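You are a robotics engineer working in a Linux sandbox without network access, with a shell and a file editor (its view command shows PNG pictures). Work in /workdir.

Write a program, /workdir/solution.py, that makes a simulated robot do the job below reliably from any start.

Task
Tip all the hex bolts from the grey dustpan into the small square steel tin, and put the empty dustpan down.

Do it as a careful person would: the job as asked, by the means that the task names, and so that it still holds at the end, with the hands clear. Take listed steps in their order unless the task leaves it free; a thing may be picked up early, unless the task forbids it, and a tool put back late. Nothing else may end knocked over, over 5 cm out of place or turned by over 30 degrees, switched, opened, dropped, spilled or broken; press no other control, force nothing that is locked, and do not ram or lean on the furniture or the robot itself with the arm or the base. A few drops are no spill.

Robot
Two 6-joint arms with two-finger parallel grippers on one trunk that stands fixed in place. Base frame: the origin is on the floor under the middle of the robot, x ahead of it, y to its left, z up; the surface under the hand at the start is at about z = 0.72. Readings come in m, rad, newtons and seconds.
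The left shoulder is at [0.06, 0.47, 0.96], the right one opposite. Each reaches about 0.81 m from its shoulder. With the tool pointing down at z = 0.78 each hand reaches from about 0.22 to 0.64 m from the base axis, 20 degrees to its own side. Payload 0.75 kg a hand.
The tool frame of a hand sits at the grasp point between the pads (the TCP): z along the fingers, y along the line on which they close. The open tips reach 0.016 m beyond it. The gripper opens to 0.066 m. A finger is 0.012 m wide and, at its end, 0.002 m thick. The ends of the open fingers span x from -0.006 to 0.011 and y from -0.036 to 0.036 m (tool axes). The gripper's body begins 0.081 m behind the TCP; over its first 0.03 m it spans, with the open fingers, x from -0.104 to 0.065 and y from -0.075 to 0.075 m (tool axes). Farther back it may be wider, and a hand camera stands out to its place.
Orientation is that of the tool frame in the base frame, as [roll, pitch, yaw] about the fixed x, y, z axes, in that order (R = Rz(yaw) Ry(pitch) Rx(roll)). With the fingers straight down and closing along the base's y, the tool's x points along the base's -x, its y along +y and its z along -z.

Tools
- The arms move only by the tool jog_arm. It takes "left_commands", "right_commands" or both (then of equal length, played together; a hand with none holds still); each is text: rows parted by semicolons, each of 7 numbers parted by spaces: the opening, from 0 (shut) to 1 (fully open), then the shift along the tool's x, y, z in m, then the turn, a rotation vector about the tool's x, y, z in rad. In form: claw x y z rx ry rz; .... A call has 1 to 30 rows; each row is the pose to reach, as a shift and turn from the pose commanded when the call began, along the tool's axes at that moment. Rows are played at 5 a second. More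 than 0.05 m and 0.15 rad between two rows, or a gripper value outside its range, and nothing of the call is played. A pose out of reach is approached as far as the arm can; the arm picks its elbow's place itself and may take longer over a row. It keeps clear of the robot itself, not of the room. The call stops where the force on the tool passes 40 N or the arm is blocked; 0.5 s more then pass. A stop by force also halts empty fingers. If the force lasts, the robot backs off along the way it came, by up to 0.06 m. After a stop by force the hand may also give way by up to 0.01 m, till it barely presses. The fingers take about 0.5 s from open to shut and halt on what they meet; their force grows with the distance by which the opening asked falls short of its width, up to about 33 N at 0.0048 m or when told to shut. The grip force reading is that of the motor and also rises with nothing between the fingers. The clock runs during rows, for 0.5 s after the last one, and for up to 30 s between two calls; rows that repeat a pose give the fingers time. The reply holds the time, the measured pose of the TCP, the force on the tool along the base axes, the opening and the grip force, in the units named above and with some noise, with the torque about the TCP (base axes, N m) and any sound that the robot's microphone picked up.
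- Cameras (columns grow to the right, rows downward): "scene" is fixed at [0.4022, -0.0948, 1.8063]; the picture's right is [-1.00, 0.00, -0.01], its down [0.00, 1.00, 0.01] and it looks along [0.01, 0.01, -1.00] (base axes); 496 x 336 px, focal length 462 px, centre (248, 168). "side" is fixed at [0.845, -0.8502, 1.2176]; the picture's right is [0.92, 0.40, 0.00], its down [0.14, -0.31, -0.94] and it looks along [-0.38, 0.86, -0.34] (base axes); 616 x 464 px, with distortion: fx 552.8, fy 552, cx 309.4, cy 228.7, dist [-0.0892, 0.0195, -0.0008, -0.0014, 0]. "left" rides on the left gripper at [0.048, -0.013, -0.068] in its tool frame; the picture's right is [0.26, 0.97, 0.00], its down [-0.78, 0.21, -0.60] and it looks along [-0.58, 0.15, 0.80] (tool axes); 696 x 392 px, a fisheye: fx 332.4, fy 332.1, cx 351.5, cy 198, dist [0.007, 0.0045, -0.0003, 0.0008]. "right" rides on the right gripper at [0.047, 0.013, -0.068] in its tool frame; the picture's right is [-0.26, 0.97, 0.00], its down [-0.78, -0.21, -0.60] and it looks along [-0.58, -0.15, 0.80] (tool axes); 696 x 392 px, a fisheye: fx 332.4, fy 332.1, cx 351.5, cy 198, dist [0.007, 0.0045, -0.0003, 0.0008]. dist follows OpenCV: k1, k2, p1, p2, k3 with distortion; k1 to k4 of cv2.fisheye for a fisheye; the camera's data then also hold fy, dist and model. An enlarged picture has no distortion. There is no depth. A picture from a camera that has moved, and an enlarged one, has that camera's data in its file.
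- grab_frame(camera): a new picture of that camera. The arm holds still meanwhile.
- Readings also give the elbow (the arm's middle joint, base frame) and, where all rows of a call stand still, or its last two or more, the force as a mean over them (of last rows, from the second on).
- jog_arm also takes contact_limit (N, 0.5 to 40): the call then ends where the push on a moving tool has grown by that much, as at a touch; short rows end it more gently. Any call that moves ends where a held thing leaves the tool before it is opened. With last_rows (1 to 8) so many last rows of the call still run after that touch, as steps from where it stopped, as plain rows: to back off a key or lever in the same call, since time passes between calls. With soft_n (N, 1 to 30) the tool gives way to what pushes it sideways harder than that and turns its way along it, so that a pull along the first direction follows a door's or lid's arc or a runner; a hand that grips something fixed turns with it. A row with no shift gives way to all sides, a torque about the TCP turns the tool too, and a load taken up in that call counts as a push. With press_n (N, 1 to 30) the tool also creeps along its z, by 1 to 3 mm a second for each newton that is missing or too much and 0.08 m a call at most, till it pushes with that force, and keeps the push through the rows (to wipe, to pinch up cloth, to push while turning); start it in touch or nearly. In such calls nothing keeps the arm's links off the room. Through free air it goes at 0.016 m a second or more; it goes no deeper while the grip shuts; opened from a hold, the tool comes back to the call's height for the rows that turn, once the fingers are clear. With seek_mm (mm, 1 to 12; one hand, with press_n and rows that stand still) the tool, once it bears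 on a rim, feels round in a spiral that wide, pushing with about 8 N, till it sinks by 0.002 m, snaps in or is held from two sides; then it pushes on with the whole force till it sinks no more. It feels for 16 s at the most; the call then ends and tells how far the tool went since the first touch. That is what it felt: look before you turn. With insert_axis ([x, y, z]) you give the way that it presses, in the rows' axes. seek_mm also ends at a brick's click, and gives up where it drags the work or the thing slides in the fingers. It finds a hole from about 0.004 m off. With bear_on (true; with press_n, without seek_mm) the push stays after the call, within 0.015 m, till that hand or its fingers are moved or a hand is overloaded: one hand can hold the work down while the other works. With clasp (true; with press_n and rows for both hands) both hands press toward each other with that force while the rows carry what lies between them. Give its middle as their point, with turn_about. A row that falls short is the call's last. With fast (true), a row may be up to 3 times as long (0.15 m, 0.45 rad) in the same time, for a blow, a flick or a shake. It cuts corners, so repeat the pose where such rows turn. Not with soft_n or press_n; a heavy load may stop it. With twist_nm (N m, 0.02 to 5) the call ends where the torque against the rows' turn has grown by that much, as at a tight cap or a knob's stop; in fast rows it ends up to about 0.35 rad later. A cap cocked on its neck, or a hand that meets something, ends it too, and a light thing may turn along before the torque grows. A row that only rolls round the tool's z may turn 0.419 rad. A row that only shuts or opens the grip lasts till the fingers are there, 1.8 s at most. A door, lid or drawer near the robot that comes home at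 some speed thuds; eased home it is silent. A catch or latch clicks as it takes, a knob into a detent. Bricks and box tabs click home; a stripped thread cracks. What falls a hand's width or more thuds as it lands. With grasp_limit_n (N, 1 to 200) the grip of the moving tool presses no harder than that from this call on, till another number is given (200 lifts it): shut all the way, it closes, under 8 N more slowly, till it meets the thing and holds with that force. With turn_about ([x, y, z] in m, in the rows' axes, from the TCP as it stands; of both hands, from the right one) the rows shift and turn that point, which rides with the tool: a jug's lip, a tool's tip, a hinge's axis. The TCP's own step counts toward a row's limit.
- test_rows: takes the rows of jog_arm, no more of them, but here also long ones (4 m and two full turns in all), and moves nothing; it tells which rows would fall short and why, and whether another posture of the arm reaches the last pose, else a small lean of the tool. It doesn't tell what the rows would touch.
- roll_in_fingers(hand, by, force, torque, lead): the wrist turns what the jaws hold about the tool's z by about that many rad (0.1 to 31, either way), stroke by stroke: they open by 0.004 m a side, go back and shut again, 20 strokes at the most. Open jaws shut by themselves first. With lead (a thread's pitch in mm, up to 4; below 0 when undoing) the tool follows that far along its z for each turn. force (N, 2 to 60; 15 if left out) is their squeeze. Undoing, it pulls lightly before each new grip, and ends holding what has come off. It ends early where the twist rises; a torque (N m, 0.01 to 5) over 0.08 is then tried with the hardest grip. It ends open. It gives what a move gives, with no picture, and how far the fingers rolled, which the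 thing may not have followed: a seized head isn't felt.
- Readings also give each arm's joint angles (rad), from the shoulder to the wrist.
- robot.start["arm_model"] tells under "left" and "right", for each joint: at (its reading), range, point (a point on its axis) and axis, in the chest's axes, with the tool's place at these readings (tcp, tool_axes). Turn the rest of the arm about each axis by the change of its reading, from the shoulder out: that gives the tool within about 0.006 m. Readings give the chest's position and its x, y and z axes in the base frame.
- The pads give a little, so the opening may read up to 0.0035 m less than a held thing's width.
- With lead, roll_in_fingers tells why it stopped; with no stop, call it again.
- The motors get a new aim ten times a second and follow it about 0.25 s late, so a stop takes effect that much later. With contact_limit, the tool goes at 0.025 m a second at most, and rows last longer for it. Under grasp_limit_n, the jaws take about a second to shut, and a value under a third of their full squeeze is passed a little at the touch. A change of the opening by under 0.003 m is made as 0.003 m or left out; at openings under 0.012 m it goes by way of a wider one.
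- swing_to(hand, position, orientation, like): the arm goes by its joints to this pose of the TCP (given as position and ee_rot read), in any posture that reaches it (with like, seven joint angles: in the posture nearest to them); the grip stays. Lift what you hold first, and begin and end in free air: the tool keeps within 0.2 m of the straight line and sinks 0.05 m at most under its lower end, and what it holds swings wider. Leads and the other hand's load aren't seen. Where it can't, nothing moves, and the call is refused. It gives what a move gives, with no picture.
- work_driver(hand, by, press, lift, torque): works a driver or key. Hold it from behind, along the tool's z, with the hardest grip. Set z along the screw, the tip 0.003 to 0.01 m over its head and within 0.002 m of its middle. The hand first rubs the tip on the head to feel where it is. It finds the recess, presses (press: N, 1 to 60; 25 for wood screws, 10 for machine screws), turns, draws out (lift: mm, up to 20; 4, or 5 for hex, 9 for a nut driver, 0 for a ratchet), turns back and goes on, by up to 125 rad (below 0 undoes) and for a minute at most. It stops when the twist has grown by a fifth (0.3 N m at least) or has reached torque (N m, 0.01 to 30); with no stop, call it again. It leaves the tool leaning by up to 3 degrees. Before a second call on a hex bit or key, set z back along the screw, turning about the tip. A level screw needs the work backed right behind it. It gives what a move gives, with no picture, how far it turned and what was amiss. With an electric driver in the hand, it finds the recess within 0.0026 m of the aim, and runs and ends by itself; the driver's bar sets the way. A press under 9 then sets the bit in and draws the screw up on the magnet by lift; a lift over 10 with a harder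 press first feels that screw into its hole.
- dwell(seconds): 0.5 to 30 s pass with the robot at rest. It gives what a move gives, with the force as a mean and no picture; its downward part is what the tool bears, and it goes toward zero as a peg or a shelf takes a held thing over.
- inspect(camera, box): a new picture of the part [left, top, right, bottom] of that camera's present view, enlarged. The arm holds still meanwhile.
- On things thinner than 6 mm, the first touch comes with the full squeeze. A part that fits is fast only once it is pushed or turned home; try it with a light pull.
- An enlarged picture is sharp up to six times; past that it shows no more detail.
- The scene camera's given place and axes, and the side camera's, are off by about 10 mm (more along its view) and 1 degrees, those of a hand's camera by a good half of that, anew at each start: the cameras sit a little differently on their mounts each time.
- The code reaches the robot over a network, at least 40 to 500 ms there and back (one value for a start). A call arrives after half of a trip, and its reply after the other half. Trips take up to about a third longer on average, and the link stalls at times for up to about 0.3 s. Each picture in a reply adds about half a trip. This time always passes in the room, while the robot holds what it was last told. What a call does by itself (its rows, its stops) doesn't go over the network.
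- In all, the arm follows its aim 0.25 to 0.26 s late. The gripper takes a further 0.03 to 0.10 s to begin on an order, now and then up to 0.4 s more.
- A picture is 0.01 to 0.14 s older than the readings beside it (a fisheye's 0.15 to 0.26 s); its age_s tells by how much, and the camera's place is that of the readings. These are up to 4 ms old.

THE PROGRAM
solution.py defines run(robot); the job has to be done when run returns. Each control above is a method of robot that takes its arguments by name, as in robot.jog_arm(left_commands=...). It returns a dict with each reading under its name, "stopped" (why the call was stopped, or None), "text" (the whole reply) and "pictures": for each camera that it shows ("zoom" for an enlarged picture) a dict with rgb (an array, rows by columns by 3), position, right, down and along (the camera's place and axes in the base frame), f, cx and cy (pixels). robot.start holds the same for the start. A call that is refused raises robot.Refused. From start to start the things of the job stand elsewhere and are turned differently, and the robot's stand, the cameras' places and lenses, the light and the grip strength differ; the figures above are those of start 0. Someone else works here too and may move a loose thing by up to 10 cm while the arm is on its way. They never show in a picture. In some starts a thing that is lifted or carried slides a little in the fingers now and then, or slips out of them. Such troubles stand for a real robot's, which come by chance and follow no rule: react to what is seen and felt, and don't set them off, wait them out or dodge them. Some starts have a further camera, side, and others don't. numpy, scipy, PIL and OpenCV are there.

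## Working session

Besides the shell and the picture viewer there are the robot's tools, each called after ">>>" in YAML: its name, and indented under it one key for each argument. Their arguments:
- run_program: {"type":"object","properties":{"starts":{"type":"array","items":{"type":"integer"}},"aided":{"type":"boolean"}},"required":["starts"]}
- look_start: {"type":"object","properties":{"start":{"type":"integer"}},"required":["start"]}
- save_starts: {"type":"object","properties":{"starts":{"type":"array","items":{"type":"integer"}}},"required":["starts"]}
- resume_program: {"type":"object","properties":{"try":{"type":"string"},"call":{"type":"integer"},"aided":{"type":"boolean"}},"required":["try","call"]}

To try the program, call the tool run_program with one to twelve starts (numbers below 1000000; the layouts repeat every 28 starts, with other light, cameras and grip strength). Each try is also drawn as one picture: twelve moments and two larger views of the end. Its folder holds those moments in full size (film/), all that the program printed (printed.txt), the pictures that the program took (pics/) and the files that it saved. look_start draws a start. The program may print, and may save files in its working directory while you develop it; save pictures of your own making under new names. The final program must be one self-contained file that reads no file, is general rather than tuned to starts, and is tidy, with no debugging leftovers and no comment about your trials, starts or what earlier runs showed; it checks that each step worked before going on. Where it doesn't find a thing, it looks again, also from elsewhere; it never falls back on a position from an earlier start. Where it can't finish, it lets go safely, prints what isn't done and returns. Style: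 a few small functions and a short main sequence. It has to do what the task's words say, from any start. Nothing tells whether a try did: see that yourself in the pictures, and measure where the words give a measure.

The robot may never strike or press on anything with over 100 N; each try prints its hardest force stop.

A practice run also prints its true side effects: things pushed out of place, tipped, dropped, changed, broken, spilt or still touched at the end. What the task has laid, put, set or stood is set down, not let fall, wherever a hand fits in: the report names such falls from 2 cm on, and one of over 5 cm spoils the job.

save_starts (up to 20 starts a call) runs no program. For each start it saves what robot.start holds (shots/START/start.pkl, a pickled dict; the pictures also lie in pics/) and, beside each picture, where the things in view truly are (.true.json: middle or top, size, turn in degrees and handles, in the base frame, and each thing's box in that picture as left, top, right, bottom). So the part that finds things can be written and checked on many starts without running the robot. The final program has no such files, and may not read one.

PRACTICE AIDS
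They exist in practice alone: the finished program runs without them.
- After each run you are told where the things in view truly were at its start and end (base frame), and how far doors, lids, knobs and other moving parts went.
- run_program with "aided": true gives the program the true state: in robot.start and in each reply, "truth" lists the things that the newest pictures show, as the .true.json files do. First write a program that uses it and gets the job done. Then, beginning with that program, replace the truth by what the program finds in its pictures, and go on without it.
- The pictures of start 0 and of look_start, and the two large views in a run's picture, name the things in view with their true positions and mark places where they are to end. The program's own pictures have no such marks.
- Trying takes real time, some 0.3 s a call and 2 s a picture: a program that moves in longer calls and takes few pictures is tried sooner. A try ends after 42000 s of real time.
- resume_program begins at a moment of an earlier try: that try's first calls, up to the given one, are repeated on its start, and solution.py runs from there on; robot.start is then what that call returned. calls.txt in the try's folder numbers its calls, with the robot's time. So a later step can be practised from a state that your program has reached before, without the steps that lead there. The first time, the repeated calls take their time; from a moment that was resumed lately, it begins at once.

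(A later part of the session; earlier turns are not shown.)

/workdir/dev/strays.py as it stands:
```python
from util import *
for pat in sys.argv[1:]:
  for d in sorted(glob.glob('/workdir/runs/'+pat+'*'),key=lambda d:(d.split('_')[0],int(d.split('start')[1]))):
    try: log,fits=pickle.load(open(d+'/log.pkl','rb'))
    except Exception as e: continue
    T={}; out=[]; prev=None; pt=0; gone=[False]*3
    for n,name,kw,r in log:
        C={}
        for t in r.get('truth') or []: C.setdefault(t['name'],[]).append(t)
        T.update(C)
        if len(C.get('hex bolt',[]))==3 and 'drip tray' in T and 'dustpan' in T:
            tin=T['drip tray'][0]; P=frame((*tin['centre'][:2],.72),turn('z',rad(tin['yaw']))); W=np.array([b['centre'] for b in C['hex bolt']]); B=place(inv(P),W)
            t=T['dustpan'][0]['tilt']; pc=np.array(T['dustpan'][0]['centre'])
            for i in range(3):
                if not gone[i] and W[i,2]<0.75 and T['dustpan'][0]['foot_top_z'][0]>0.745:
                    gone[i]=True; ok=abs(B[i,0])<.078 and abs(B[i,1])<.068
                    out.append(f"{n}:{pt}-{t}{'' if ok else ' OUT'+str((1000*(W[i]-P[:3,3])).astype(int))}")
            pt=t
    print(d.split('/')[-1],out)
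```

```bash
cd /workdir; cat dev/p2_arm.py; cat dev/p3_task.py; cat dev/p9_debug.py
```

```text
# ---------------------------------------------------------------- moving

class Trouble(Exception):
    """A step has not worked."""


class Arm:
    """One arm. It steers a frame that rides with the tool (tip): the TCP itself, or a place on what it holds."""

    def __init__(self, robot, side):
        self.robot, self.side, self.opening, self.tip = robot, side, 1.0, frame()
        self.read(robot.start)
        self.aim = self.pose
        camera = View(robot.start["pictures"][side])
        self.mount = inv(self.pose) @ frame(camera.eye, camera.axes.T)

    def read(self, reply):
        self.pose = frame(reply[self.side + "_position"], turn("xyz", *reply[self.side + "_ee_rot"]))
        self.width = reply[self.side + "_width"]

    def holds(self):
        return self.opening == 0 and 0.0015 < self.width < 0.012

    def jog(self, change, step=0.025, rows=1):
        """Change the commanded pose (aim) of the tip, starting and stopping softly."""
        count = int(np.clip(np.ceil(size(change) / step), rows, 30))
        shares = (1 - np.cos(np.linspace(0, np.pi, count + 1)[1:])) / 2
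        aims = varied(self.aim @ self.tip, np.outer(shares, change)) @ inv(self.tip)
        text = "; ".join(" ".join(f"{v:.5f}" for v in (self.opening, *difference(frame(), inv(self.aim) @ aim)))
                         for aim in aims)
        reply = self.robot.jog_arm(**{self.side + "_commands": text})
        self.read(reply)
        self.aim = self.pose if reply["stopped"] else aims[-1]
        if reply["stopped"]:
            raise Trouble(reply["stopped"])

    def reach(self, target, step=0.025, within=0.005):
        """Bring the tip to the target. The soft joints trail their aim, so go on by what is still missing."""
        for _ in range(6):
            self.jog(difference(self.pose @ self.tip, target), step)
            miss = size(difference(self.pose @ self.tip, target))
            if miss < within or size(difference(self.pose, self.aim)) > 0.045:
                break
        if miss > within + 0.02:
            raise Trouble(f"the {self.side} hand does not get to its place")

    def lower(self, height):
        """Go down in small steps to this height, or to where the hand is borne a little above it."""
        step, stalls = np.r_[-0.007 * UP, 0, 0, 0], 0
        for _ in range(18):
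            before = self.pose[2, 3]
            if before < height + 0.005 or (stalls >= 2 and before < height + 0.035):
                return self.jog(-stalls * step)
            self.jog(step)
            stalls = stalls + 1 if before - self.pose[2, 3] < 0.002 else 0
        raise Trouble(f"the {self.side} hand does not come down")

    def grip(self, opening):
        self.opening = opening
        self.jog(np.zeros(6), rows=4)

    def look_at(self, eye, point):
        along = (point - eye) / norm(point - eye)
        right = level(heading(along) + np.pi / 2)
        self.reach(frame(eye, np.c_[right, np.cross(along, right), along]) @ inv(self.mount), within=0.035)
        return look(self.robot, self.side)

    def park(self):
        side = 1 if self.side == "left" else -1
        self.reach(frame((0.33, 0.46 * side, 1.08), pointing_down(0, 0)), within=0.04)


# ---------------------------------------------------------------- the job

SHOULDER = np.array([0.06, -0.47, 0.96])
# In the pan's axes: the right hand on the side wall, and the lip's far corner, where the bolts come out.
GRIP = frame((-0.008, 0.119, 0.026), pointing_down(np.pi, rad(25)))
SPOUT = frame((0.160, -0.105, 0))
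HULL = np.vstack([[(x, y, 0) for x in (0.1715, -0.048) for y in (0.121, -0.121)], (-0.1715, 0, 0.05),
                  place(GRIP, [(x, y, -0.08) for x in (-0.1, 0.065) for y in (-0.075, 0.075)]),
                  place(GRIP, [(x, y, -0.24) for x in (-0.04, 0.04) for y in (-0.04, 0.04)])])
STEEPEST = rad(46)
ROUNDS = 12


def facing_of(pose):
    return heading(pose[:3, 1]) - np.pi / 2


def on_bench(pose):
    return frame((*pose[:2, 3], BENCH), turn("z", facing_of(pose)))


def clear_of(tin, pan, gap):
    """The pan's pose, shifted as far as it takes to leave this gap to the tin."""
    away = frame(0.005 * level(heading(pan[:3, 3] - tin[:3, 3])))
    while (abs(place(inv(pan) @ tin, TIN[:, :3]))[:, :2] < np.add((0.172, 0.122), gap)).all(1).any():
        pan = away @ pan
    return pan


def views(left, right):
    """Pictures of the bench, from one place after another."""
    yield look(left.robot, "scene")
    yield left.look_at(np.array([0.22, 0.30, 1.17]), np.array([0.45, -0.02, BENCH]))
    for y in (-0.25, 0.0):
        yield right.look_at(np.array([0.27, -0.33, 1.15]), np.array([0.52, y, BENCH]))


def find(left, right, shape, name):
    """The first picture that shows the thing, and its pose there."""
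    for view in views(left, right):
        pose, match = search(view, shape)
        if match > 0.45:
            return view, pose
    raise Trouble(f"the {name} is not to be seen")


def overlook(right, pan):
    """Look into the pan with the right hand's camera. Gives its pose for that arm, and if bolts line its far wall."""
    right.opening = 1
    eye, middle = place(pan, [(0.27, -0.02, 0.35), (0.06, -0.06, 0)])
    view = right.look_at(np.maximum(eye, (0.24, -1, 0)), middle)
    seen, match = fit(view, PAN, pan, (0.03, 0.03, 0.02, 0.06, 0.06, 0.08))
    if match < 0.45:
        raise Trouble("the dustpan is not where it was")
    lined = shows_bolts(right.robot, view, seen, (-0.038, 0.117), (-0.118, -0.04))
    hand = right.pose[:3, 3]
    return frame(hand + pan[:3, :3] @ seen[:3, :3].T @ (seen[:3, 3] - hand), seen[:3, :3]), lined


def take(right, pan, found):
    """Pinch the pan's side wall. Gives the place that it is taken from."""
    right.opening = 0.85
    right.reach(pan @ GRIP @ frame((0, 0, -0.10)), within=0.01)
    near, _ = fit(look(right.robot, "right"), PAN, pan, (0.012, 0.012, 0.008, 0.025, 0.025, 0.03))
    if found[0].name == "scene" and moved(look(right.robot, "scene"), PAN, found[1]) is not None:
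        raise Trouble("the dustpan has moved")
    target = near @ GRIP
    target[2, 3] = BENCH + GRIP[2, 3]
    right.reach(target, 0.015, 0.004)
    right.grip(0)
    if not right.holds():
        raise Trouble("the fingers have missed the dustpan's wall")
    right.tip = inv(GRIP) @ SPOUT
    return on_bench(right.pose @ inv(GRIP))


def tilted(spot, facing, tilt=rad(-3), roll=rad(6)):
    """A pose of the spout: tilt lowers the lip, roll lowers the far wall."""
    return frame(spot, turn("ZXY", facing, roll, tilt))


def pouring(tin, course, tilt):
    """The spout's pose at this tilt. It keeps short of the tin's middle, since the bolts fly on."""
    facing, height, roll = (np.interp(tilt, (0, STEEPEST), ends) for ends in (course, (0.092, 0.078), rad([6, 17])))
    return tilted(tin[:3, 3] - 0.052 * level(facing) + height * UP, facing, tilt, roll)


def plan(tin, pan):
    """The course of the pour (the pan's first and last heading) that leaves the arm the most room."""
    free_to = max(pan[0, 3], tin[0, 3]) + 0.175

    def risk(course):
        pans = np.array([pouring(tin, course, tilt) for tilt in np.linspace(0, STEEPEST, 4)]) @ inv(SPOUT)
        stretch = norm(place(pans @ GRIP, [(0, 0, -0.2)]) - SHOULDER, axis=-1).max()
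        x, _, z = place(pans, HULL).T
        room = [(0.58 - stretch) / 0.03,
                np.maximum(x - 0.2, z - 0.86).min() / 0.02,         # to the robot's own stand
                np.maximum(free_to - x, z - 1.03).min() / 0.02]     # to the things at the back of the bench
        return np.exp(-np.array(room)).sum() + 0.2 * np.ptp(course)

    return min((rad([first, first + more]) for first in range(100, 200, 5) for more in range(0, 35, 5)), key=risk)


class Watch:
    """The left hand's camera, held still on the tin."""

    def __init__(self, left, tin):
        self.robot, self.tin = left.robot, tin
        eye = np.maximum(tin[:3, 3] + (-0.22, 0.27, 0.45), (0.2, -1, 0))
        self.view = left.look_at(eye, tin[:3, 3] + (0.03, -0.09, 0.12))
        self.tin_seen, match = fit(self.view, TIN, tin, (0.035, 0.035, 0.02, 0.06, 0.06, 0.08))
        if match < 0.5:
            raise Trouble("the tin is not where it was")

    def update(self, right):
        """Measure how the pan hangs in the hand and where the tin stands from there. Gives the pan as seen."""
        self.view, to_seen = look(self.robot, "left"), self.tin_seen @ inv(self.tin)
        elsewhere = moved(self.view, TIN, self.tin_seen)
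        if elsewhere is not None:
            self.tin = on_bench(inv(to_seen) @ elsewhere)
            raise Trouble("the tin has moved")
        guess = to_seen @ right.pose @ right.tip @ inv(SPOUT)
        seen, match = fit(self.view, PAN, guess, (0.02, 0.02, 0.015, 0.08, 0.08, 0.08))
        if match < 0.33:
            return None
        pan = inv(to_seen) @ seen
        shift = frame(right.pose[:3, 3] - (pan @ GRIP)[:3, 3])
        self.tin, right.tip = shift @ self.tin, inv(right.pose) @ shift @ pan @ SPOUT
        return seen


def gather(right, watch, pan):
    """Lift the pan and roll it till the bolts lie along the far wall, for the lip is wider than the tin."""
    start, facing = (pan @ SPOUT)[:3, 3], facing_of(pan)
    spot = (clear_of(watch.tin, frame((-0.02, 0, 0)) @ pan, 0.045) @ SPOUT)[:3, 3]
    right.reach(tilted(0.7 * start + 0.3 * spot + 0.035 * UP, facing, 0, 0), 0.008, 0.015)
    for roll in rad([28, 38]):
        right.reach(tilted(spot + 0.055 * UP, facing, roll=roll), 0.012, 0.015)
        right.reach(tilted(spot + 0.10 * UP, facing), 0.012, 0.025)
        seen = watch.update(right)
        if seen is None:
            raise Trouble("the dustpan is not to be seen in the hand")
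        if not shows_bolts(watch.robot, watch.view, seen, (-0.02, 0.115), (-0.035, 0.10)):
            return
    raise Trouble("the bolts do not gather")


def run_up(right):
    """Slide the bolts to the back wall: they need some speed to get over the step behind the lip."""
    now = right.pose @ right.tip
    right.reach(tilted((min(now[0, 3], 0.38), now[1, 3], BENCH + 0.19), facing_of(now), rad(-30)), 0.015, 0.015)


def carry(right, target):
    """Level the pan at a height that clears the tin, and move its spout over the target."""
    for pose in (right.pose @ right.tip, target):
        right.reach(tilted((*pose[:2, 3], BENCH + 0.115), facing_of(pose)), 0.012, 0.012)


def pour(right, watch, course):
    """Set the spout over the tin, tip the pan in one sweep, and tip it back there."""
    carry(right, pouring(watch.tin, course, 0))
    for tilt in rad([4, 9]):
        if watch.update(right) is None:
            raise Trouble("the dustpan is not to be seen over the tin")
        right.reach(pouring(watch.tin, course, tilt), 0.012, 0.006)
    watch.update(right)
    right.reach(pouring(watch.tin, course, STEEPEST), 0.026, 0.015)
    watch.update(right)
    right.reach(frame(0.025 * UP) @ pouring(watch.tin, course, rad(12)), 0.015, 0.02)


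def put_down(right, home, tin):
    """Set the pan back where it was taken from, and let go once the bench bears it."""
    home = clear_of(tin, home, 0.015)
    carry(right, clear_of(tin, frame((-0.02, 0, 0)) @ home, 0.035) @ SPOUT)
    right.reach(frame(0.055 * UP) @ home @ GRIP @ right.tip, 0.012, 0.03)
    right.lower(BENCH + GRIP[2, 3])
    right.grip(0.7)


def clear_hands(left, right):
    right.tip = frame()
    if right.opening == 0:
        right.grip(0.7)
    if right.pose[2, 3] < BENCH + 0.15:
        right.reach(frame(0.1 * UP) @ right.pose, 0.015, 0.04)
    left.park()
    right.park()


def run(robot):
    left, right = Arm(robot, "left"), Arm(robot, "right")
    done, pan, watch = False, None, None
    for attempt in range(ROUNDS + 3):
        try:
            if right.holds():
                put_down(right, pan, watch.tin)
            clear_hands(left, right)
            if done or attempt >= ROUNDS:
                break
            view, tin = find(left, right, TIN, "tin")
            bolts_in_tin = shows_bolts(robot, view, tin, (-0.062, 0.062), (-0.054, 0.054))
            found = find(left, right, PAN, "dustpan")
            bolts_in_pan = shows_bolts(robot, *found, (-0.022, 0.165), (-0.10, 0.10))
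            watch = Watch(left, on_bench(tin))
            pan, bolts_at_wall = overlook(right, on_bench(found[1]))
            done = bolts_in_tin and not (bolts_in_pan or bolts_at_wall)
            if not done:
                pan = take(right, pan, found)
                gather(right, watch, pan)
                run_up(right)
                pour(right, watch, plan(watch.tin, pan))
        except (Trouble, robot.Refused) as trouble:
            print(f"Starting over: {trouble}")
    if not done:
        print("Not done: the dustpan has not been seen empty with the bolts in the tin.")
    if right.holds():
        print("Not done: the dustpan could not be put down.")


# ---- development harness
import sys, pickle
_run, _fit, _plan = run, fit, plan
FITS = []
class Spy:
    def __init__(s, robot):
        s.robot, s.start, s.Refused, s.n, s.things, s.log = robot, robot.start, robot.Refused, 0, {}, []
    def __getattr__(s, name):
        def call(**kw):
            r = getattr(s.robot, name)(**kw); s.n += 1
            s.log.append((s.n, name, kw, {k: v for k, v in r.items() if k != 'pictures'}))
            f = sys._getframe(1); who = []
            while f and f.f_code.co_name != 'run': who.append(f.f_code.co_name); f = f.f_back
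            o = f"{s.n:3d} {r.get('time', 0):5.1f} {who[-1] if who else '':8s}"
            if name == 'jog_arm':
                k = 'left' if 'left_commands' in kw else 'right'
                o += f" {k[0]} {np.round(1000*np.array(r[k+'_position'])).astype(int)} w{1000*r[k+'_width']:.1f} F{np.round(r[k+'_wrist_force']).astype(int)}"
            else: o += ' ' + name + ' ' + str(kw.get('camera'))
            T = {}
            for t in r.get('truth') or []: T.setdefault(t['name'], []).append(t)
            if 'dustpan' in T and name == 'jog_arm':
                p = T['dustpan'][0]
                o += f" | pan{np.round(1000*np.array(p['centre'])).astype(int)} y{p['yaw']} t{p['tilt']} f{p['foot_top_z'][0]}"
                if 'drip tray' in T:
                    c = np.array(T['drip tray'][0]['centre'])
                    if 'tin' not in s.things or norm(s.things['tin'] - c) > 0.002: o += f" TIN{c}"; s.things['tin'] = c
                    o += ' b' + ''.join(str(np.round(1000*(np.array(b['centre']) - c + [0, 0, .025])).astype(int)).replace('  ', ' ') for b in T.get('hex bolt', []))
            print(o + (' STOP ' + r['stopped'] if r.get('stopped') else ''))
            return r
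        return call
def fit(view, shape, guess, spread, tries=None):
    pose, m = _fit(view, shape, guess, spread, tries)
    d = difference(guess, pose)
    FITS.append((SPY.n, 'pan' if shape is PAN else 'tin' if shape is TIN else 'x', guess, pose, m))
    if tries is None and not QUIET: print(f"      fit {FITS[-1][1]} {m:.2f} at{np.round(1000*pose[:3,3]).astype(int)} ypr{np.round(Rotation.from_matrix(pose[:3,:3]).as_euler('ZYX',degrees=True)).astype(int)} d{np.round(1000*d[:3]).astype(int)}{np.round(np.degrees(d[3:])).astype(int)}")
    return pose, m
_close = close_up
def close_up(robot, view, pose, xs, ys):
    r = _close(robot, view, pose, xs, ys)
    m = float(np.nanmax(cv2.cornerMinEigenVal(cv2.GaussianBlur(r, (7, 7), 1.2), 11))) ** .5
    FITS.append((SPY.n, 'spots', (xs, ys, r, view.name), pose, round(m, 2))); print('      spots', round(m, 2)); return r
_moved = moved
def moved(view, shape, pose):
    global QUIET
    QUIET = True; r = _moved(view, shape, pose); QUIET = False
    f = FITS.pop(); FITS.append((f[0], 'moved', (shape is PAN, view.match(shape, pose[None], 1.2)[0], norm(f[2][:3, 3] - f[3][:3, 3])), f[3], f[4]))
    return r
QUIET = False
def plan(*a):
    c = _plan(*a); print('      course', np.degrees(c)); return c
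def run(robot):
    global SPY
    out = sys.stdout; sys.stdout = open('out.txt', 'w', buffering=1)
    SPY = Spy(robot)
    try: _run(SPY)
    finally:
        pickle.dump((SPY.log, FITS), open('log.pkl', 'wb')); sys.stdout = out
```

>>> run_program:
  starts: [85,86,87,90,100,110,106,88,29,30,31,34]
  aided: true

```text
start 85: the program ran to its end; ended at 113 s after 60 calls; force stops 0; side effects: none; picture: runs/015_start85/film.png
truly, at the start (base frame, m): dustpan middle [0.548, -0.3, 0.752], turned 180.0 degrees; drip tray middle [0.513, -0.037, 0.745], turned 109.0 degrees; hex bolt middle [0.51, -0.33, 0.73], turned 180.0 degrees; hex bolt middle [0.51, -0.31, 0.73], turned 180.0 degrees; hex bolt middle [0.51, -0.29, 0.73], turned 180.0 degrees; brass priming plug middle [0.58, 0.14, 0.73], turned 180.0 degrees
truly, at the end (base frame, m): dustpan middle [0.55, -0.287, 0.752], turned -180.0 degrees; drip tray middle [0.513, -0.037, 0.745], turned 110.0 degrees; hex bolt middle [0.482, -0.024, 0.728], turned 38.0 degrees; hex bolt middle [0.485, -0.013, 0.737], turned -83.0 degrees; hex bolt middle [0.461, -0.017, 0.729], turned 57.0 degrees; pressure gauge middle [0.65, -0.562, 0.801], turned -90.0 degrees; pressure gauge middle [0.59, 0.389, 0.732], turned 180.0 degrees; far cover screw middle [0.65, 0.5, 0.779], slid to 0.0 (shut 0.0, open 0.007)
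truly, parts that move: far cover screw slides from 0 (shut) to 7 (open) mm: 0 at the start, 0 to 0 on the way, 0 at the end

start 86: the program ran to its end; ended at 113 s after 65 calls; force stops 0; side effects: none; picture: runs/015_start86/film.png
truly, at the start (base frame, m): dustpan middle [0.598, -0.25, 0.752], turned -180.0 degrees; drip tray middle [0.559, 0.023, 0.745], turned 97.0 degrees; hex bolt middle [0.56, -0.28, 0.73], turned 180.0 degrees; hex bolt middle [0.56, -0.26, 0.73], turned -180.0 degrees; hex bolt middle [0.56, -0.24, 0.73], turned -180.0 degrees
truly, at the end (base frame, m): dustpan middle [0.597, -0.241, 0.752], turned 180.0 degrees; drip tray middle [0.559, 0.023, 0.745], turned 97.0 degrees; hex bolt middle [0.526, 0.069, 0.729], turned -77.0 degrees; hex bolt middle [0.543, 0.075, 0.728], turned -86.0 degrees; hex bolt middle [0.508, 0.057, 0.744], turned 28.0 degrees

start 87: the program ran to its end; ended at 152 s after 92 calls; force stops 0; side effects: none; picture: runs/015_start87/film.png
truly, at the start (base frame, m): dustpan middle [0.598, -0.25, 0.752], turned -180.0 degrees; drip tray middle [0.46, 0.11, 0.745], turned 15.0 degrees; hex bolt middle [0.56, -0.28, 0.73], turned 180.0 degrees; hex bolt middle [0.56, -0.26, 0.73], turned -180.0 degrees; hex bolt middle [0.56, -0.24, 0.73], turned -180.0 degrees; brass priming plug middle [0.63, 0.19, 0.73], turned -180.0 degrees
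truly, at the end (base frame, m): dustpan middle [0.564, -0.301, 0.752], turned 177.0 degrees; drip tray middle [0.46, 0.11, 0.745], turned 15.0 degrees; hex bolt middle [0.442, 0.139, 0.728], turned 22.0 degrees; hex bolt middle [0.475, 0.145, 0.73], turned 57.0 degrees; hex bolt middle [0.398, 0.144, 0.73], turned 8.0 degrees

start 90: the program ran to its end; ended at 199 s after 124 calls; force stops 0; side effects: none; picture: runs/015_start90/film.png
truly, at the start (base frame, m): dustpan middle [0.498, -0.25, 0.752], turned -180.0 degrees; drip tray middle [0.501, 0.06, 0.745], turned -36.0 degrees; hex bolt middle [0.46, -0.28, 0.73], turned 180.0 degrees; hex bolt middle [0.46, -0.26, 0.73], turned -180.0 degrees; hex bolt middle [0.46, -0.24, 0.73], turned -180.0 degrees; brass priming plug middle [0.53, 0.19, 0.73], turned -180.0 degrees; pressure gauge middle [0.6, -0.512, 0.801], turned -90.0 degrees; brass manifold block middle [0.6, 0.3, 0.74], turned -90.0 degrees
truly, at the end (base frame, m): dustpan middle [0.503, -0.245, 0.752], turned 178.0 degrees; drip tray middle [0.501, 0.06, 0.745], turned -36.0 degrees; hex bolt middle [0.489, 0.038, 0.735], turned -53.0 degrees; hex bolt middle [0.454, 0.106, 0.731], turned 61.0 degrees; hex bolt middle [0.51, 0.032, 0.731], turned 52.0 degrees; pressure gauge middle [0.6, -0.512, 0.801], turned -90.0 degrees; pressure gauge middle [0.54, 0.439, 0.732], turned -180.0 degrees; far cover screw middle [0.6, 0.55, 0.779], slid to 0.0 (shut 0.0, open 0.007); brass priming plug middle [0.6, -0.59, 0.77], turned -90.0 degrees; brass manifold block middle [0.6, -0.55, 0.74], turned -90.0 degrees
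truly, parts that move: far cover screw slides from 0 (shut) to 7 (open) mm: 0 at the start, 0 to 0 on the way, 0 at the end

start 100: the program ran to its end; ended at 110 s after 65 calls; force stops 0; side effects: none; picture: runs/015_start100/film.png
truly, at the start (base frame, m): dustpan middle [0.598, -0.25, 0.752], turned -180.0 degrees; drip tray middle [0.577, -0.007, 0.745], turned 109.0 degrees; hex bolt middle [0.56, -0.28, 0.73], turned 180.0 degrees; hex bolt middle [0.56, -0.26, 0.73], turned -180.0 degrees; hex bolt middle [0.56, -0.24, 0.73], turned -180.0 degrees
truly, at the end (base frame, m): dustpan middle [0.599, -0.246, 0.752], turned 180.0 degrees; drip tray middle [0.576, -0.007, 0.745], turned 109.0 degrees; hex bolt middle [0.546, 0.052, 0.731], turned 25.0 degrees; hex bolt middle [0.569, 0.029, 0.729], turned -66.0 degrees; hex bolt middle [0.6, 0.015, 0.73], turned 118.0 degrees

start 110: the program ran to its end; ended at 243 s after 134 calls; force stops 0; side effects: none; picture: runs/015_start110/film.png
truly, at the start (base frame, m): dustpan middle [0.548, -0.25, 0.752], turned -180.0 degrees; drip tray middle [0.459, 0.12, 0.745], turned -86.0 degrees; hex bolt middle [0.51, -0.28, 0.73], turned 180.0 degrees; hex bolt middle [0.51, -0.26, 0.73], turned -180.0 degrees; hex bolt middle [0.51, -0.24, 0.73], turned -180.0 degrees; brass priming plug middle [0.58, 0.19, 0.73], turned -180.0 degrees
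truly, at the end (base frame, m): dustpan middle [0.542, -0.23, 0.752], turned -179.0 degrees; drip tray middle [0.459, 0.12, 0.745], turned -86.0 degrees; hex bolt middle [0.49, 0.119, 0.73], turned 145.0 degrees; hex bolt middle [0.466, 0.121, 0.729], turned 117.0 degrees; hex bolt middle [0.435, 0.132, 0.728], turned -16.0 degrees; pressure gauge middle [0.65, -0.512, 0.801], turned -90.0 degrees; pressure gauge middle [0.59, 0.439, 0.732], turned -180.0 degrees

start 106: the program ran to its end; ended at 111 s after 69 calls; force stops 0; side effects: none; picture: runs/015_start106/film.png
truly, at the start (base frame, m): dustpan middle [0.498, -0.25, 0.752], turned 180.0 degrees; drip tray middle [0.298, 0.105, 0.745], turned 68.0 degrees; hex bolt middle [0.46, -0.28, 0.73], turned 180.0 degrees; hex bolt middle [0.46, -0.26, 0.73], turned 180.0 degrees; hex bolt middle [0.46, -0.24, 0.73], turned 180.0 degrees; brass priming plug middle [0.53, 0.19, 0.73], turned 180.0 degrees
truly, at the end (base frame, m): dustpan middle [0.504, -0.251, 0.752], turned 179.0 degrees; drip tray middle [0.298, 0.105, 0.745], turned 68.0 degrees; hex bolt middle [0.242, 0.072, 0.729], turned 52.0 degrees; hex bolt middle [0.299, 0.121, 0.729], turned 143.0 degrees; hex bolt middle [0.235, 0.102, 0.729], turned 70.0 degrees; pressure gauge middle [0.6, -0.512, 0.801], turned -90.0 degrees; pressure gauge middle [0.54, 0.439, 0.732], turned 180.0 degrees; far cover screw middle [0.6, 0.55, 0.779], slid to 0.0 (shut 0.0, open 0.007); brass priming plug middle [0.6, -0.59, 0.77], turned -90.0 degrees; brass manifold block middle [0.6, -0.55, 0.74], turned -90.0 degrees
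truly, parts that move: far cover screw slides from 0 (shut) to 7 (open) mm: 0 at the start, 0 to 0 on the way, 0 at the end

start 88: the program ran to its end; ended at 114 s after 64 calls; force stops 0; side effects: none; picture: runs/015_start88/film.png
truly, at the start (base frame, m): dustpan middle [0.498, -0.3, 0.752], turned -180.0 degrees; drip tray middle [0.445, -0.094, 0.745], turned 0.0 degrees; hex bolt middle [0.46, -0.33, 0.73], turned 180.0 degrees; hex bolt middle [0.46, -0.31, 0.73], turned -180.0 degrees; hex bolt middle [0.46, -0.29, 0.73], turned -180.0 degrees; brass priming plug middle [0.53, 0.14, 0.73], turned -180.0 degrees
truly, at the end (base frame, m): dustpan middle [0.513, -0.317, 0.752], turned 179.0 degrees; drip tray middle [0.445, -0.094, 0.745], turned 0.0 degrees; hex bolt middle [0.418, -0.057, 0.729], turned -102.0 degrees; hex bolt middle [0.398, -0.066, 0.728], turned 85.0 degrees; hex bolt middle [0.391, -0.04, 0.73], turned -165.0 degrees; pressure gauge middle [0.6, -0.562, 0.801], turned -90.0 degrees; pressure gauge middle [0.54, 0.389, 0.732], turned -180.0 degrees; terminal box middle [0.6, 0.56, 0.745], turned -90.0 degrees; brass priming plug middle [0.6, -0.64, 0.77], turned -90.0 degrees

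start 29: the program ran to its end; ended at 109 s after 62 calls; force stops 0; side effects: none; picture: runs/015_start29/film.png
truly, at the start (base frame, m): dustpan middle [0.548, -0.3, 0.752], turned -180.0 degrees; drip tray middle [0.513, -0.037, 0.745], turned 109.0 degrees; hex bolt middle [0.51, -0.33, 0.73], turned 180.0 degrees; hex bolt middle [0.51, -0.31, 0.73], turned -180.0 degrees; hex bolt middle [0.51, -0.29, 0.73], turned -180.0 degrees; pressure gauge middle [0.65, -0.562, 0.801], turned -90.0 degrees; brass priming plug middle [0.58, 0.14, 0.73], turned -180.0 degrees
truly, at the end (base frame, m): dustpan middle [0.548, -0.283, 0.752], turned 180.0 degrees; drip tray middle [0.513, -0.037, 0.745], turned 109.0 degrees; hex bolt middle [0.537, 0.01, 0.73], turned 44.0 degrees; hex bolt middle [0.466, -0.024, 0.731], turned -136.0 degrees; hex bolt middle [0.46, 0.007, 0.744], turned 148.0 degrees; pressure gauge middle [0.65, -0.562, 0.801], turned -90.0 degrees; pressure gauge middle [0.59, 0.389, 0.732], turned -180.0 degrees; far cover screw middle [0.65, 0.5, 0.779], slid to 0.0 (shut 0.0, open 0.007)
truly, parts that move: far cover screw slides from 0 (shut) to 7 (open) mm: 0 at the start, 0 to 0 on the way, 0 at the end

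start 30: the program ran to its end; ended at 303 s after 143 calls; force stops 0; side effects: none; picture: runs/015_start30/film.png
truly, at the start (base frame, m): dustpan middle [0.598, -0.25, 0.752], turned 180.0 degrees; drip tray middle [0.559, 0.023, 0.745], turned 97.0 degrees; hex bolt middle [0.56, -0.28, 0.73], turned 180.0 degrees; hex bolt middle [0.56, -0.26, 0.73], turned 180.0 degrees; hex bolt middle [0.56, -0.24, 0.73], turned 180.0 degrees; brass priming plug middle [0.63, 0.19, 0.73], turned 180.0 degrees
truly, at the end (base frame, m): dustpan middle [0.599, -0.248, 0.752], turned -180.0 degrees; drip tray middle [0.559, 0.023, 0.745], turned 97.0 degrees; hex bolt middle [0.519, 0.023, 0.729], turned -152.0 degrees; hex bolt middle [0.523, 0.075, 0.729], turned 47.0 degrees; hex bolt middle [0.507, 0.078, 0.728], turned 41.0 degrees

start 31: the program ran to its end; ended at 117 s after 74 calls; force stops 0; side effects: none; picture: runs/015_start31/film.png
truly, at the start (base frame, m): dustpan middle [0.598, -0.25, 0.752], turned 180.0 degrees; drip tray middle [0.46, 0.11, 0.745], turned 15.0 degrees; hex bolt middle [0.56, -0.28, 0.73], turned 180.0 degrees; hex bolt middle [0.56, -0.26, 0.73], turned 180.0 degrees; hex bolt middle [0.56, -0.24, 0.73], turned 180.0 degrees; brass priming plug middle [0.63, 0.19, 0.73], turned 180.0 degrees
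truly, at the end (base frame, m): dustpan middle [0.602, -0.252, 0.752], turned -180.0 degrees; drip tray middle [0.46, 0.11, 0.745], turned 15.0 degrees; hex bolt middle [0.415, 0.065, 0.73], turned -172.0 degrees; hex bolt middle [0.431, 0.139, 0.728], turned 61.0 degrees; hex bolt middle [0.391, 0.108, 0.731], turned 104.0 degrees

start 34: the program ran to its end; ended at 294 s after 182 calls; force stops 0; side effects: none; picture: runs/015_start34/film.png
truly, at the start (base frame, m): dustpan middle [0.498, -0.25, 0.752], turned -180.0 degrees; drip tray middle [0.501, 0.06, 0.745], turned -36.0 degrees; hex bolt middle [0.46, -0.28, 0.73], turned 180.0 degrees; hex bolt middle [0.46, -0.26, 0.73], turned -180.0 degrees; hex bolt middle [0.46, -0.24, 0.73], turned -180.0 degrees; brass priming plug middle [0.53, 0.19, 0.73], turned -180.0 degrees; brass manifold block middle [0.6, 0.3, 0.74], turned -90.0 degrees
truly, at the end (base frame, m): dustpan middle [0.525, -0.224, 0.752], turned 177.0 degrees; drip tray middle [0.501, 0.06, 0.745], turned -36.0 degrees; hex bolt middle [0.464, 0.078, 0.731], turned -117.0 degrees; hex bolt middle [0.492, 0.09, 0.728], turned 53.0 degrees; hex bolt middle [0.488, 0.119, 0.731], turned -144.0 degrees; pressure gauge middle [0.6, -0.512, 0.801], turned -90.0 degrees; pressure gauge middle [0.54, 0.439, 0.732], turned -180.0 degrees; far cover screw middle [0.6, 0.55, 0.779], slid to 0.0 (shut 0.0, open 0.007); brass priming plug middle [0.6, -0.59, 0.77], turned -90.0 degrees; brass manifold block middle [0.6, -0.55, 0.74], turned -90.0 degrees
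truly, parts that move: far cover screw slides from 0 (shut) to 7 (open) mm: 0 at the start, 0 to 0 on the way, 0 at the end
```

```bash
cd /workdir/dev; export OMP_NUM_THREADS=1; python3 summ.py 015; python3 strays.py 015
```

```text
     015_start29 n62 in3/3 tilt0 tinmoves[] minpan0.45 spots[0.01,0.26,0.05,0.03,0.19,0.04,0.05]
     015_start30 n143 in3/3 tilt0 tinmoves[] minpan0.47 spots[0.02,0.17,0.04,0.03,0.15,0.05,0.17,0.16,0.03,0.17,0.03,0.19,0.03,0.04] [74:gather SLIP]
     015_start31 n74 in3/3 tilt0 tinmoves[] minpan0.62 spots[0.01,0.18,0.06,0.03,0.21,0.07,0.07]
     015_start34 n182 in3/3 tilt0 tinmoves[] minpan0.30 spots[0.02,0.29,0.06,0.02,0.08,0.23,0.02,0.09,0.24,0.02,0.09,0.24,0.18,0.1,0.17,0.04,0.06] [21:gather Starting over: the dustpan is not to be ] [60:gather Starting over: the dustpan is not to be ] [99:gather Starting over: the dustpan is not to be ]
     015_start85 n60 in3/3 tilt0 tinmoves[] minpan0.56 spots[0.02,0.17,0.06,0.02,0.26,0.04,0.06]
     015_start86 n65 in3/3 tilt0 tinmoves[] minpan0.51 spots[0.02,0.22,0.06,0.03,0.14,0.05,0.05]
     015_start87 n92 in3/3 tilt0 tinmoves[] minpan0.59 spots[0.01,0.26,0.06,0.03,0.01,0.2,0.23,0.04,0.19,0.03,0.05] [23:run_up SLIP]
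     015_start88 n64 in3/3 tilt0 tinmoves[] minpan0.46 spots[0.01,0.14,0.06,0.03,0.23,0.06,0.05]
     015_start90 n124 in3/3 tilt0 tinmoves[] minpan0.32 spots[0.01,0.25,0.05,0.01,0.09,0.23,0.01,0.13,0.21,0.06,0.26,0.04,0.05] [19:gather SLIP] [40:gather Starting over: the dustpan is not to be ]
    015_start100 n65 in3/3 tilt0 tinmoves[] minpan0.57 spots[0.01,0.25,0.06,0.03,0.18,0.04,0.06]
    015_start106 n69 in3/3 tilt0 tinmoves[] minpan0.39 spots[0.03,0.25,0.06,0.03,0.22,0.04,0.06]
    015_start110 n134 in3/3 tilt0 tinmoves[] minpan0.52 spots[0.04,0.16,0.05,0.02,0.26,0.03,0.2,0.26,0.03,0.22,0.03,0.26,0.03,0.05] [67:gather SLIP]
015_start29 ['33:12-47', '33:12-47', '33:12-47']
015_start30 ['36:12-47', '36:12-47', '111:16-45']
015_start31 ['41:13-48', '41:13-48', '41:13-48']
015_start34 ['152:12-48', '152:12-48', '152:12-48']
015_start85 ['30:12-48', '30:12-48', '30:12-48']
015_start86 ['35:12-47', '35:12-47', '35:12-47']
015_start87 ['62:11-48', '62:11-48', '62:11-48']
015_start88 ['35:11-45', '35:11-45', '35:11-45']
015_start90 ['92:9-42', '92:9-42', '92:9-42']
015_start100 ['34:12-47', '34:12-47', '34:12-47']
015_start106 ['36:11-47', '36:11-47', '36:11-47']
015_start110 ['31:16-52', '31:16-52', '101:14-53']
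```

```bash
cd /workdir/dev; cat log.sh; ./log.sh 015_start34 1 75 190
```

```text
#!/bin/bash
# log.sh RUN FROM TO
awk -v a=$2 -v b=$3 '{ if ($1 ~ /^[0-9]+$/) n=$1; if (n>=a && n<=b) print }' /workdir/runs/$1/out.txt | grep -v "grab_frame\|inspect" | sed 's/  */ /g; s/\[ /[/g; s/stopped in row//; s/the commanded pose is now the measured one//; s/ F\[[^]]*\]//' | cut -c1-${4:-150}
 1 3.6 clear_hands l [333 460 1075] w65.9 | pan[498 -250 752] y-180.0 t0 f0.72 TIN[0.501 0.06 0.745] b[-41 -340 10][-41 -320 10][-41 -300 10]
 2 6.5 clear_hands r [331 -459 1078] w65.9 | pan[498 -250 752] y-180.0 t0 f0.72 b[-41 -340 10][-41 -320 10][-41 -300 10]
 fit tin 0.79 at[512 45 712] ypr[-35 -1 1] d[0 1 -3][1 -1 0]
 spots 0.02
 fit pan 0.69 at[509 -264 716] ypr[-180 2 0] d[1 1 4][0 -1 0]
 spots 0.29
 7 14.1 __init__ l [325 265 1126] w65.9 | pan[498 -250 752] y-180.0 t0 f0.72 b[-41 -340 10][-41 -320 10][-41 -300 10]
 fit tin 0.65 at[491 55 717] ypr[-41 -1 1] d[-21 10 -3][0 -2 -6]
 9 17.6 overlook r [278 -242 1002] w65.9 | pan[498 -250 752] y-180.0 t0 f0.72 b[-41 -340 10][-41 -320 10][-41 -300 10]
 fit pan 0.72 at[491 -241 718] ypr[179 -1 -2] d[-19 23 -2][2 1 -2]
 spots 0.06
 12 21.8 take r [464 -360 838] w55.9 | pan[498 -250 752] y-180.0 t0 f0.72 b[-41 -340 10][-41 -320 10][-41 -300 10]
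 fit pan 0.18 at[496 -249 727] ypr[179 0 -2] d[0 -4 4][0 -1 0]
 15 25.8 take r [500 -370 744] w55.9 | pan[498 -250 752] y-180.0 t0 f0.72 b[-41 -340 10][-41 -320 10][-41 -300 10]
 16 27.7 take r [500 -371 744] w2.4 | pan[498 -247 752] y-180.0 t0 f0.72 b[-41 -338 10][-41 -318 10][-41 -298 10]
 17 29.2 gather r [491 -372 765] w2.7 | pan[488 -248 763] y-179.0 t4 f0.72 b[-50 -341 25][-51 -321 23][-51 -301 22]
 18 30.3 gather r [494 -370 780] w2.7 | pan[492 -246 779] y-180.0 t4 f0.738 b[-47 -339 40][-47 -319 38][-47 -299 37]
 19 33.6 gather r [484 -334 900] w2.7 | pan[486 -227 844] y179.0 t33 f0.749 b[7 -209 48][-30 -211 50][-62 -202 46]
 20 36.3 gather r [483 -367 857] w3.2 | pan[484 -245 836] y178.0 t14 f0.77 b[6 -207 68][-31 -209 70][-63 -199 70]
 fit pan 0.30 at[502 -226 796] ypr[-178 -5 3] d[80 10 -16][3 4 9]
Starting over: the dustpan is not to be seen in the hand
 22 38.8 put_down r [480 -367 872] w3.5 | pan[483 -246 850] y178.0 t14 f0.786 b[5 -208 83][-32 -209 84][-64 -199 83]
 23 39.7 put_down r [481 -368 874] w3.5 | pan[484 -247 851] y178.0 t14 f0.787 b[7 -210 84][-30 -211 85][-62 -201 84]
 24 41.6 put_down r [507 -367 822] w3.5 | pan[508 -243 814] y179.0 t8 f0.755 b[33 -200 61][-3 -202 58][-35 -192 56]
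 25 42.5 put_down r [506 -368 815] w3.5 | pan[508 -243 807] y179.0 t8 f0.748 b[33 -200 54][-3 -202 51][-35 -192 48]
 26 43.4 put_down r [506 -368 808] w3.5 | pan[508 -244 800] y179.0 t8 f0.741 b[32 -201 46][-4 -203 44][-36 -193 41]
 27 44.3 put_down r [506 -368 802] w3.5 | pan[508 -243 793] y179.0 t8 f0.735 b[33 -201 39][-4 -203 37][-36 -193 35]
 28 45.2 put_down r [507 -368 795] w3.5 | pan[508 -243 787] y179.0 t8 f0.728 b[33 -200 33][-4 -202 31][-36 -192 28]
 29 46.1 put_down r [507 -368 787] w3.5 | pan[508 -243 779] y179.0 t8 f0.72 b[33 -201 25][-4 -203 23][-36 -193 20]
 30 47.0 put_down r [507 -368 781] w3.0 | pan[508 -243 775] y179.0 t7 f0.72 b[32 -199 24][-5 -202 22][-37 -192 20]
 31 47.9 put_down r [507 -368 773] w2.7 | pan[506 -244 772] y180.0 t6 f0.72 b[28 -199 24][-8 -201 21][-40 -192 19]
 32 48.8 put_down r [507 -368 767] w2.7 | pan[505 -244 769] y180.0 t5 f0.72 b[28 -198 23][-9 -201 21][-41 -191 19]
 33 49.6 put_down r [506 -368 760] w2.4 | pan[505 -244 765] y180.0 t4 f0.72 b[27 -198 22][-9 -201 20][-42 -191 18]
 34 50.5 put_down r [505 -368 752] w2.7 | pan[505 -245 759] y179.0 t2 f0.72 b[27 -198 18][-10 -201 16][-42 -191 16]
 35 51.4 put_down r [505 -368 745] w2.7 | pan[505 -244 753] y179.0 t0 f0.72 b[27 -198 11][-10 -200 10][-42 -191 11]
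 36 52.3 put_down r [505 -368 745] w2.4 | pan[506 -244 753] y179.0 t0 f0.72 b[27 -198 10][-10 -200 10][-42 -191 11]
 37 54.0 put_down r [505 -367 745] w46.2 | pan[506 -244 752] y179.0 t0 f0.72 b[27 -198 10][-10 -201 10][-42 -191 11]
 38 56.1 clear_hands r [499 -370 828] w46.2 | pan[506 -244 752] y179.0 t0 f0.72 b[27 -198 10][-10 -201 10][-42 -191 11]
 39 59.8 clear_hands l [333 456 1082] w65.9 | pan[506 -244 752] y179.0 t0 f0.72 b[27 -198 10][-10 -201 10][-42 -191 11]
 40 63.1 clear_hands r [339 -460 1086] w46.2 | pan[506 -244 752] y179.0 t0 f0.72 b[27 -198 10][-10 -201 10][-42 -191 11]
 fit tin 0.79 at[512 45 712] ypr[146 1 -1] d[-1 1 -6][1 -1 0]
 spots 0.02
 fit pan 0.72 at[517 -260 714] ypr[180 2 0] d[0 0 1][0 -1 0]
 spots 0.08
 45 70.7 __init__ l [329 264 1117] w65.9 | pan[506 -244 752] y179.0 t0 f0.72 b[27 -198 10][-10 -201 10][-42 -191 11]
 fit tin 0.65 at[492 46 713] ypr[139 2 1] d[-21 2 -7][-2 -1 -7]
 47 74.4 overlook r [285 -235 1008] w65.9 | pan[506 -244 752] y179.0 t0 f0.72 b[27 -198 10][-10 -201 10][-42 -191 11]
 fit pan 0.72 at[497 -236 719] ypr[178 -2 -2] d[-19 24 -1][2 2 -2]
 spots 0.23
 50 78.8 take r [472 -354 842] w55.9 | pan[506 -244 752] y179.0 t0 f0.72 b[27 -198 10][-10 -201 10][-42 -191 11]
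 fit pan 0.18 at[510 -244 721] ypr[178 -2 -2] d[5 -5 -4][0 0 -1]
 53 82.9 take r [511 -365 743] w55.9 | pan[506 -244 752] y179.0 t0 f0.72 b[27 -198 10][-10 -201 10][-42 -191 11]
 54 83.8 take r [513 -364 744] w55.9 | pan[506 -244 752] y179.0 t0 f0.72 b[27 -198 10][-10 -201 10][-42 -191 11]
 55 85.7 take r [515 -365 745] w2.4 | pan[505 -241 752] y180.0 t0 f0.72 b[25 -196 10][-10 -199 10][-42 -189 11]
 56 87.2 gather r [506 -366 765] w2.7 | pan[496 -241 762] y180.0 t4 f0.72 b[16 -198 13][-19 -202 13][-52 -192 12]
 57 88.3 gather r [509 -365 781] w3.0 | pan[500 -240 773] y179.0 t7 f0.72 b[23 -199 20][-13 -202 18][-45 -191 17]
 58 91.6 gather r [498 -328 900] w3.0 | pan[495 -223 839] y178.0 t35 f0.739 b[18 -209 40][-18 -210 41][-49 -201 36]
 59 94.3 gather r [497 -361 857] w3.2 | pan[493 -239 834] y177.0 t14 f0.773 b[17 -203 67][-19 -203 67][-50 -193 66]
 fit pan 0.32 at[502 -234 808] ypr[180 0 13] d[67 1 -12][-5 -1 10]
Starting over: the dustpan is not to be seen in the hand
 61 96.7 put_down r [494 -362 870] w3.5 | pan[490 -240 847] y177.0 t14 f0.786 b[13 -204 80][-22 -204 80][-53 -194 79]
 62 97.6 put_down r [494 -362 874] w3.5 | pan[489 -240 851] y178.0 t14 f0.79 b[12 -203 84][-23 -204 85][-55 -194 83]
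 63 99.5 put_down r [521 -361 822] w3.5 | pan[515 -236 812] y178.0 t9 f0.749 b[41 -194 59][6 -196 55][-26 -185 52]
 64 100.4 put_down r [522 -361 816] w3.5 | pan[516 -236 806] y178.0 t9 f0.743 b[41 -194 53][6 -196 50][-25 -185 46]
 65 101.3 put_down r [522 -360 809] w3.5 | pan[516 -236 799] y178.0 t9 f0.736 b[42 -194 46][7 -195 43][-25 -185 39]
 66 102.2 put_down r [522 -361 802] w3.5 | pan[516 -236 792] y178.0 t9 f0.729 b[42 -194 39][7 -195 36][-25 -185 32]
 67 103.1 put_down r [522 -361 794] w3.5 | pan[516 -236 785] y178.0 t9 f0.721 b[42 -194 31][7 -195 28][-25 -185 25]
 68 104.0 put_down r [522 -361 787] w3.2 | pan[516 -236 780] y178.0 t8 f0.72 b[41 -193 30][6 -195 26][-26 -184 23]
 69 104.9 put_down r [522 -361 780] w2.7 | pan[514 -236 777] y179.0 t7 f0.72 b[38 -192 29][3 -194 26][-29 -184 23]
 70 105.8 put_down r [521 -361 774] w2.7 | pan[513 -237 774] y179.0 t6 f0.72 b[36 -192 29][1 -194 25][-31 -184 23]
 71 106.7 put_down r [521 -361 767] w2.4 | pan[513 -237 770] y179.0 t6 f0.72 b[36 -191 28][1 -193 25][-31 -183 22]
 72 107.6 put_down r [521 -361 760] w2.7 | pan[513 -237 765] y179.0 t5 f0.72 b[36 -191 25][1 -193 22][-31 -183 20]
 73 108.5 put_down r [520 -361 753] w2.7 | pan[513 -237 759] y179.0 t2 f0.72 b[36 -191 18][1 -193 16][-31 -183 16]
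 74 109.4 put_down r [519 -362 745] w2.7 | pan[514 -238 752] y178.0 t0 f0.72 b[36 -192 10][0 -193 10][-31 -183 11]
 75 110.3 put_down r [520 -362 745] w2.4 | pan[514 -237 752] y178.0 t0 f0.72 b[36 -192 10][0 -193 10][-31 -183 11]
```

```bash
cd /workdir/dev; cat show.py; ls ../runs/015_start34/ ../runs/015_start34/pics | head -80
```

```text
from util import *
import os
def shots(d):
    log,fits=pickle.load(open(d+'/log.pkl','rb'))
    files=[f for f in sorted(glob.glob(d+'/pics/*.png')) if not os.path.basename(f).startswith('000')]
    calls=[(n,kw['camera']+('Z' if name=='inspect' else ''),r) for n,name,kw,r in log if name in('grab_frame','inspect')]
    return [(n,cam,f,[x for x in fits if x[0]==n],r) for (n,cam,r),f in zip(calls,files)]
if __name__=='__main__':
    ims=[]
    for spec in sys.argv[1:]:
        d,cam,*sel=spec.split(':'); d=glob.glob('/workdir/runs/'+d)[0]
        S=[s for s in shots(d) if s[1]==cam or cam=='']
        if sel: S=[s for s in S if str(s[0]) in sel[0].split(',')] if not sel[0].startswith('i') else [S[int(i)] for i in sel[0][1:].split(',') if int(i)<len(S)]
        for n,c,f,F,r in S:
            v=View(load(f))
            im=draw(v,[(PAN if k=='pan' else TIN,p,(255,0,0) if k=='pan' else (0,160,255)) for _,k,g,p,m in F if k in('pan','tin')])
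            cv2.putText(im,f"{d.split('start')[1]}/{n} "+' '.join(f'{x[4]:.2f}' for x in F),(70,25),0,0.8,(255,255,0),2); ims.append(im)
    sheet(ims[:15],3 if len(ims)>4 else 2,width=540 if len(ims)>4 else 696)
../runs/015_start34/:
calls.txt
film
film.png
log.pkl
out.txt
pics
printed.txt
solution.py

../runs/015_start34/pics:
000_left.json
000_left.png
000_right.json
000_right.png
000_scene.json
000_scene.png
000_side.json
000_side.png
004_scene.json
004_scene.png
005_zoom.json
005_zoom.png
006_scene.json
006_scene.png
007_zoom.json
007_zoom.png
010_left.json
010_left.png
012_right.json
012_right.png
013_zoom.json
013_zoom.png
016_right.json
016_right.png
017_scene.json
017_scene.png
026_left.json
026_left.png
050_scene.json
050_scene.png
051_zoom.json
051_zoom.png
052_scene.json
052_scene.png
053_zoom.json
053_zoom.png
056_left.json
056_left.png
058_right.json
058_right.png
059_zoom.json
059_zoom.png
062_right.json
062_right.png
063_scene.json
063_scene.png
073_left.json
073_left.png
097_scene.json
097_scene.png
098_zoom.json
098_zoom.png
099_scene.json
099_scene.png
100_zoom.json
100_zoom.png
102_left.json
102_left.png
105_right.json
105_right.png
106_zoom.json
106_zoom.png
108_right.json
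108_right.png
109_scene.json
109_scene.png
118_left.json
118_left.png
141_scene.json
```

```bash
cd /workdir/dev; OMP_NUM_THREADS=1 python3 show.py 015_start34:left:i0,1,3,7 015_start90:left:i0,2,4 015_start106:left:i0,1
```

```text
(no output)
```

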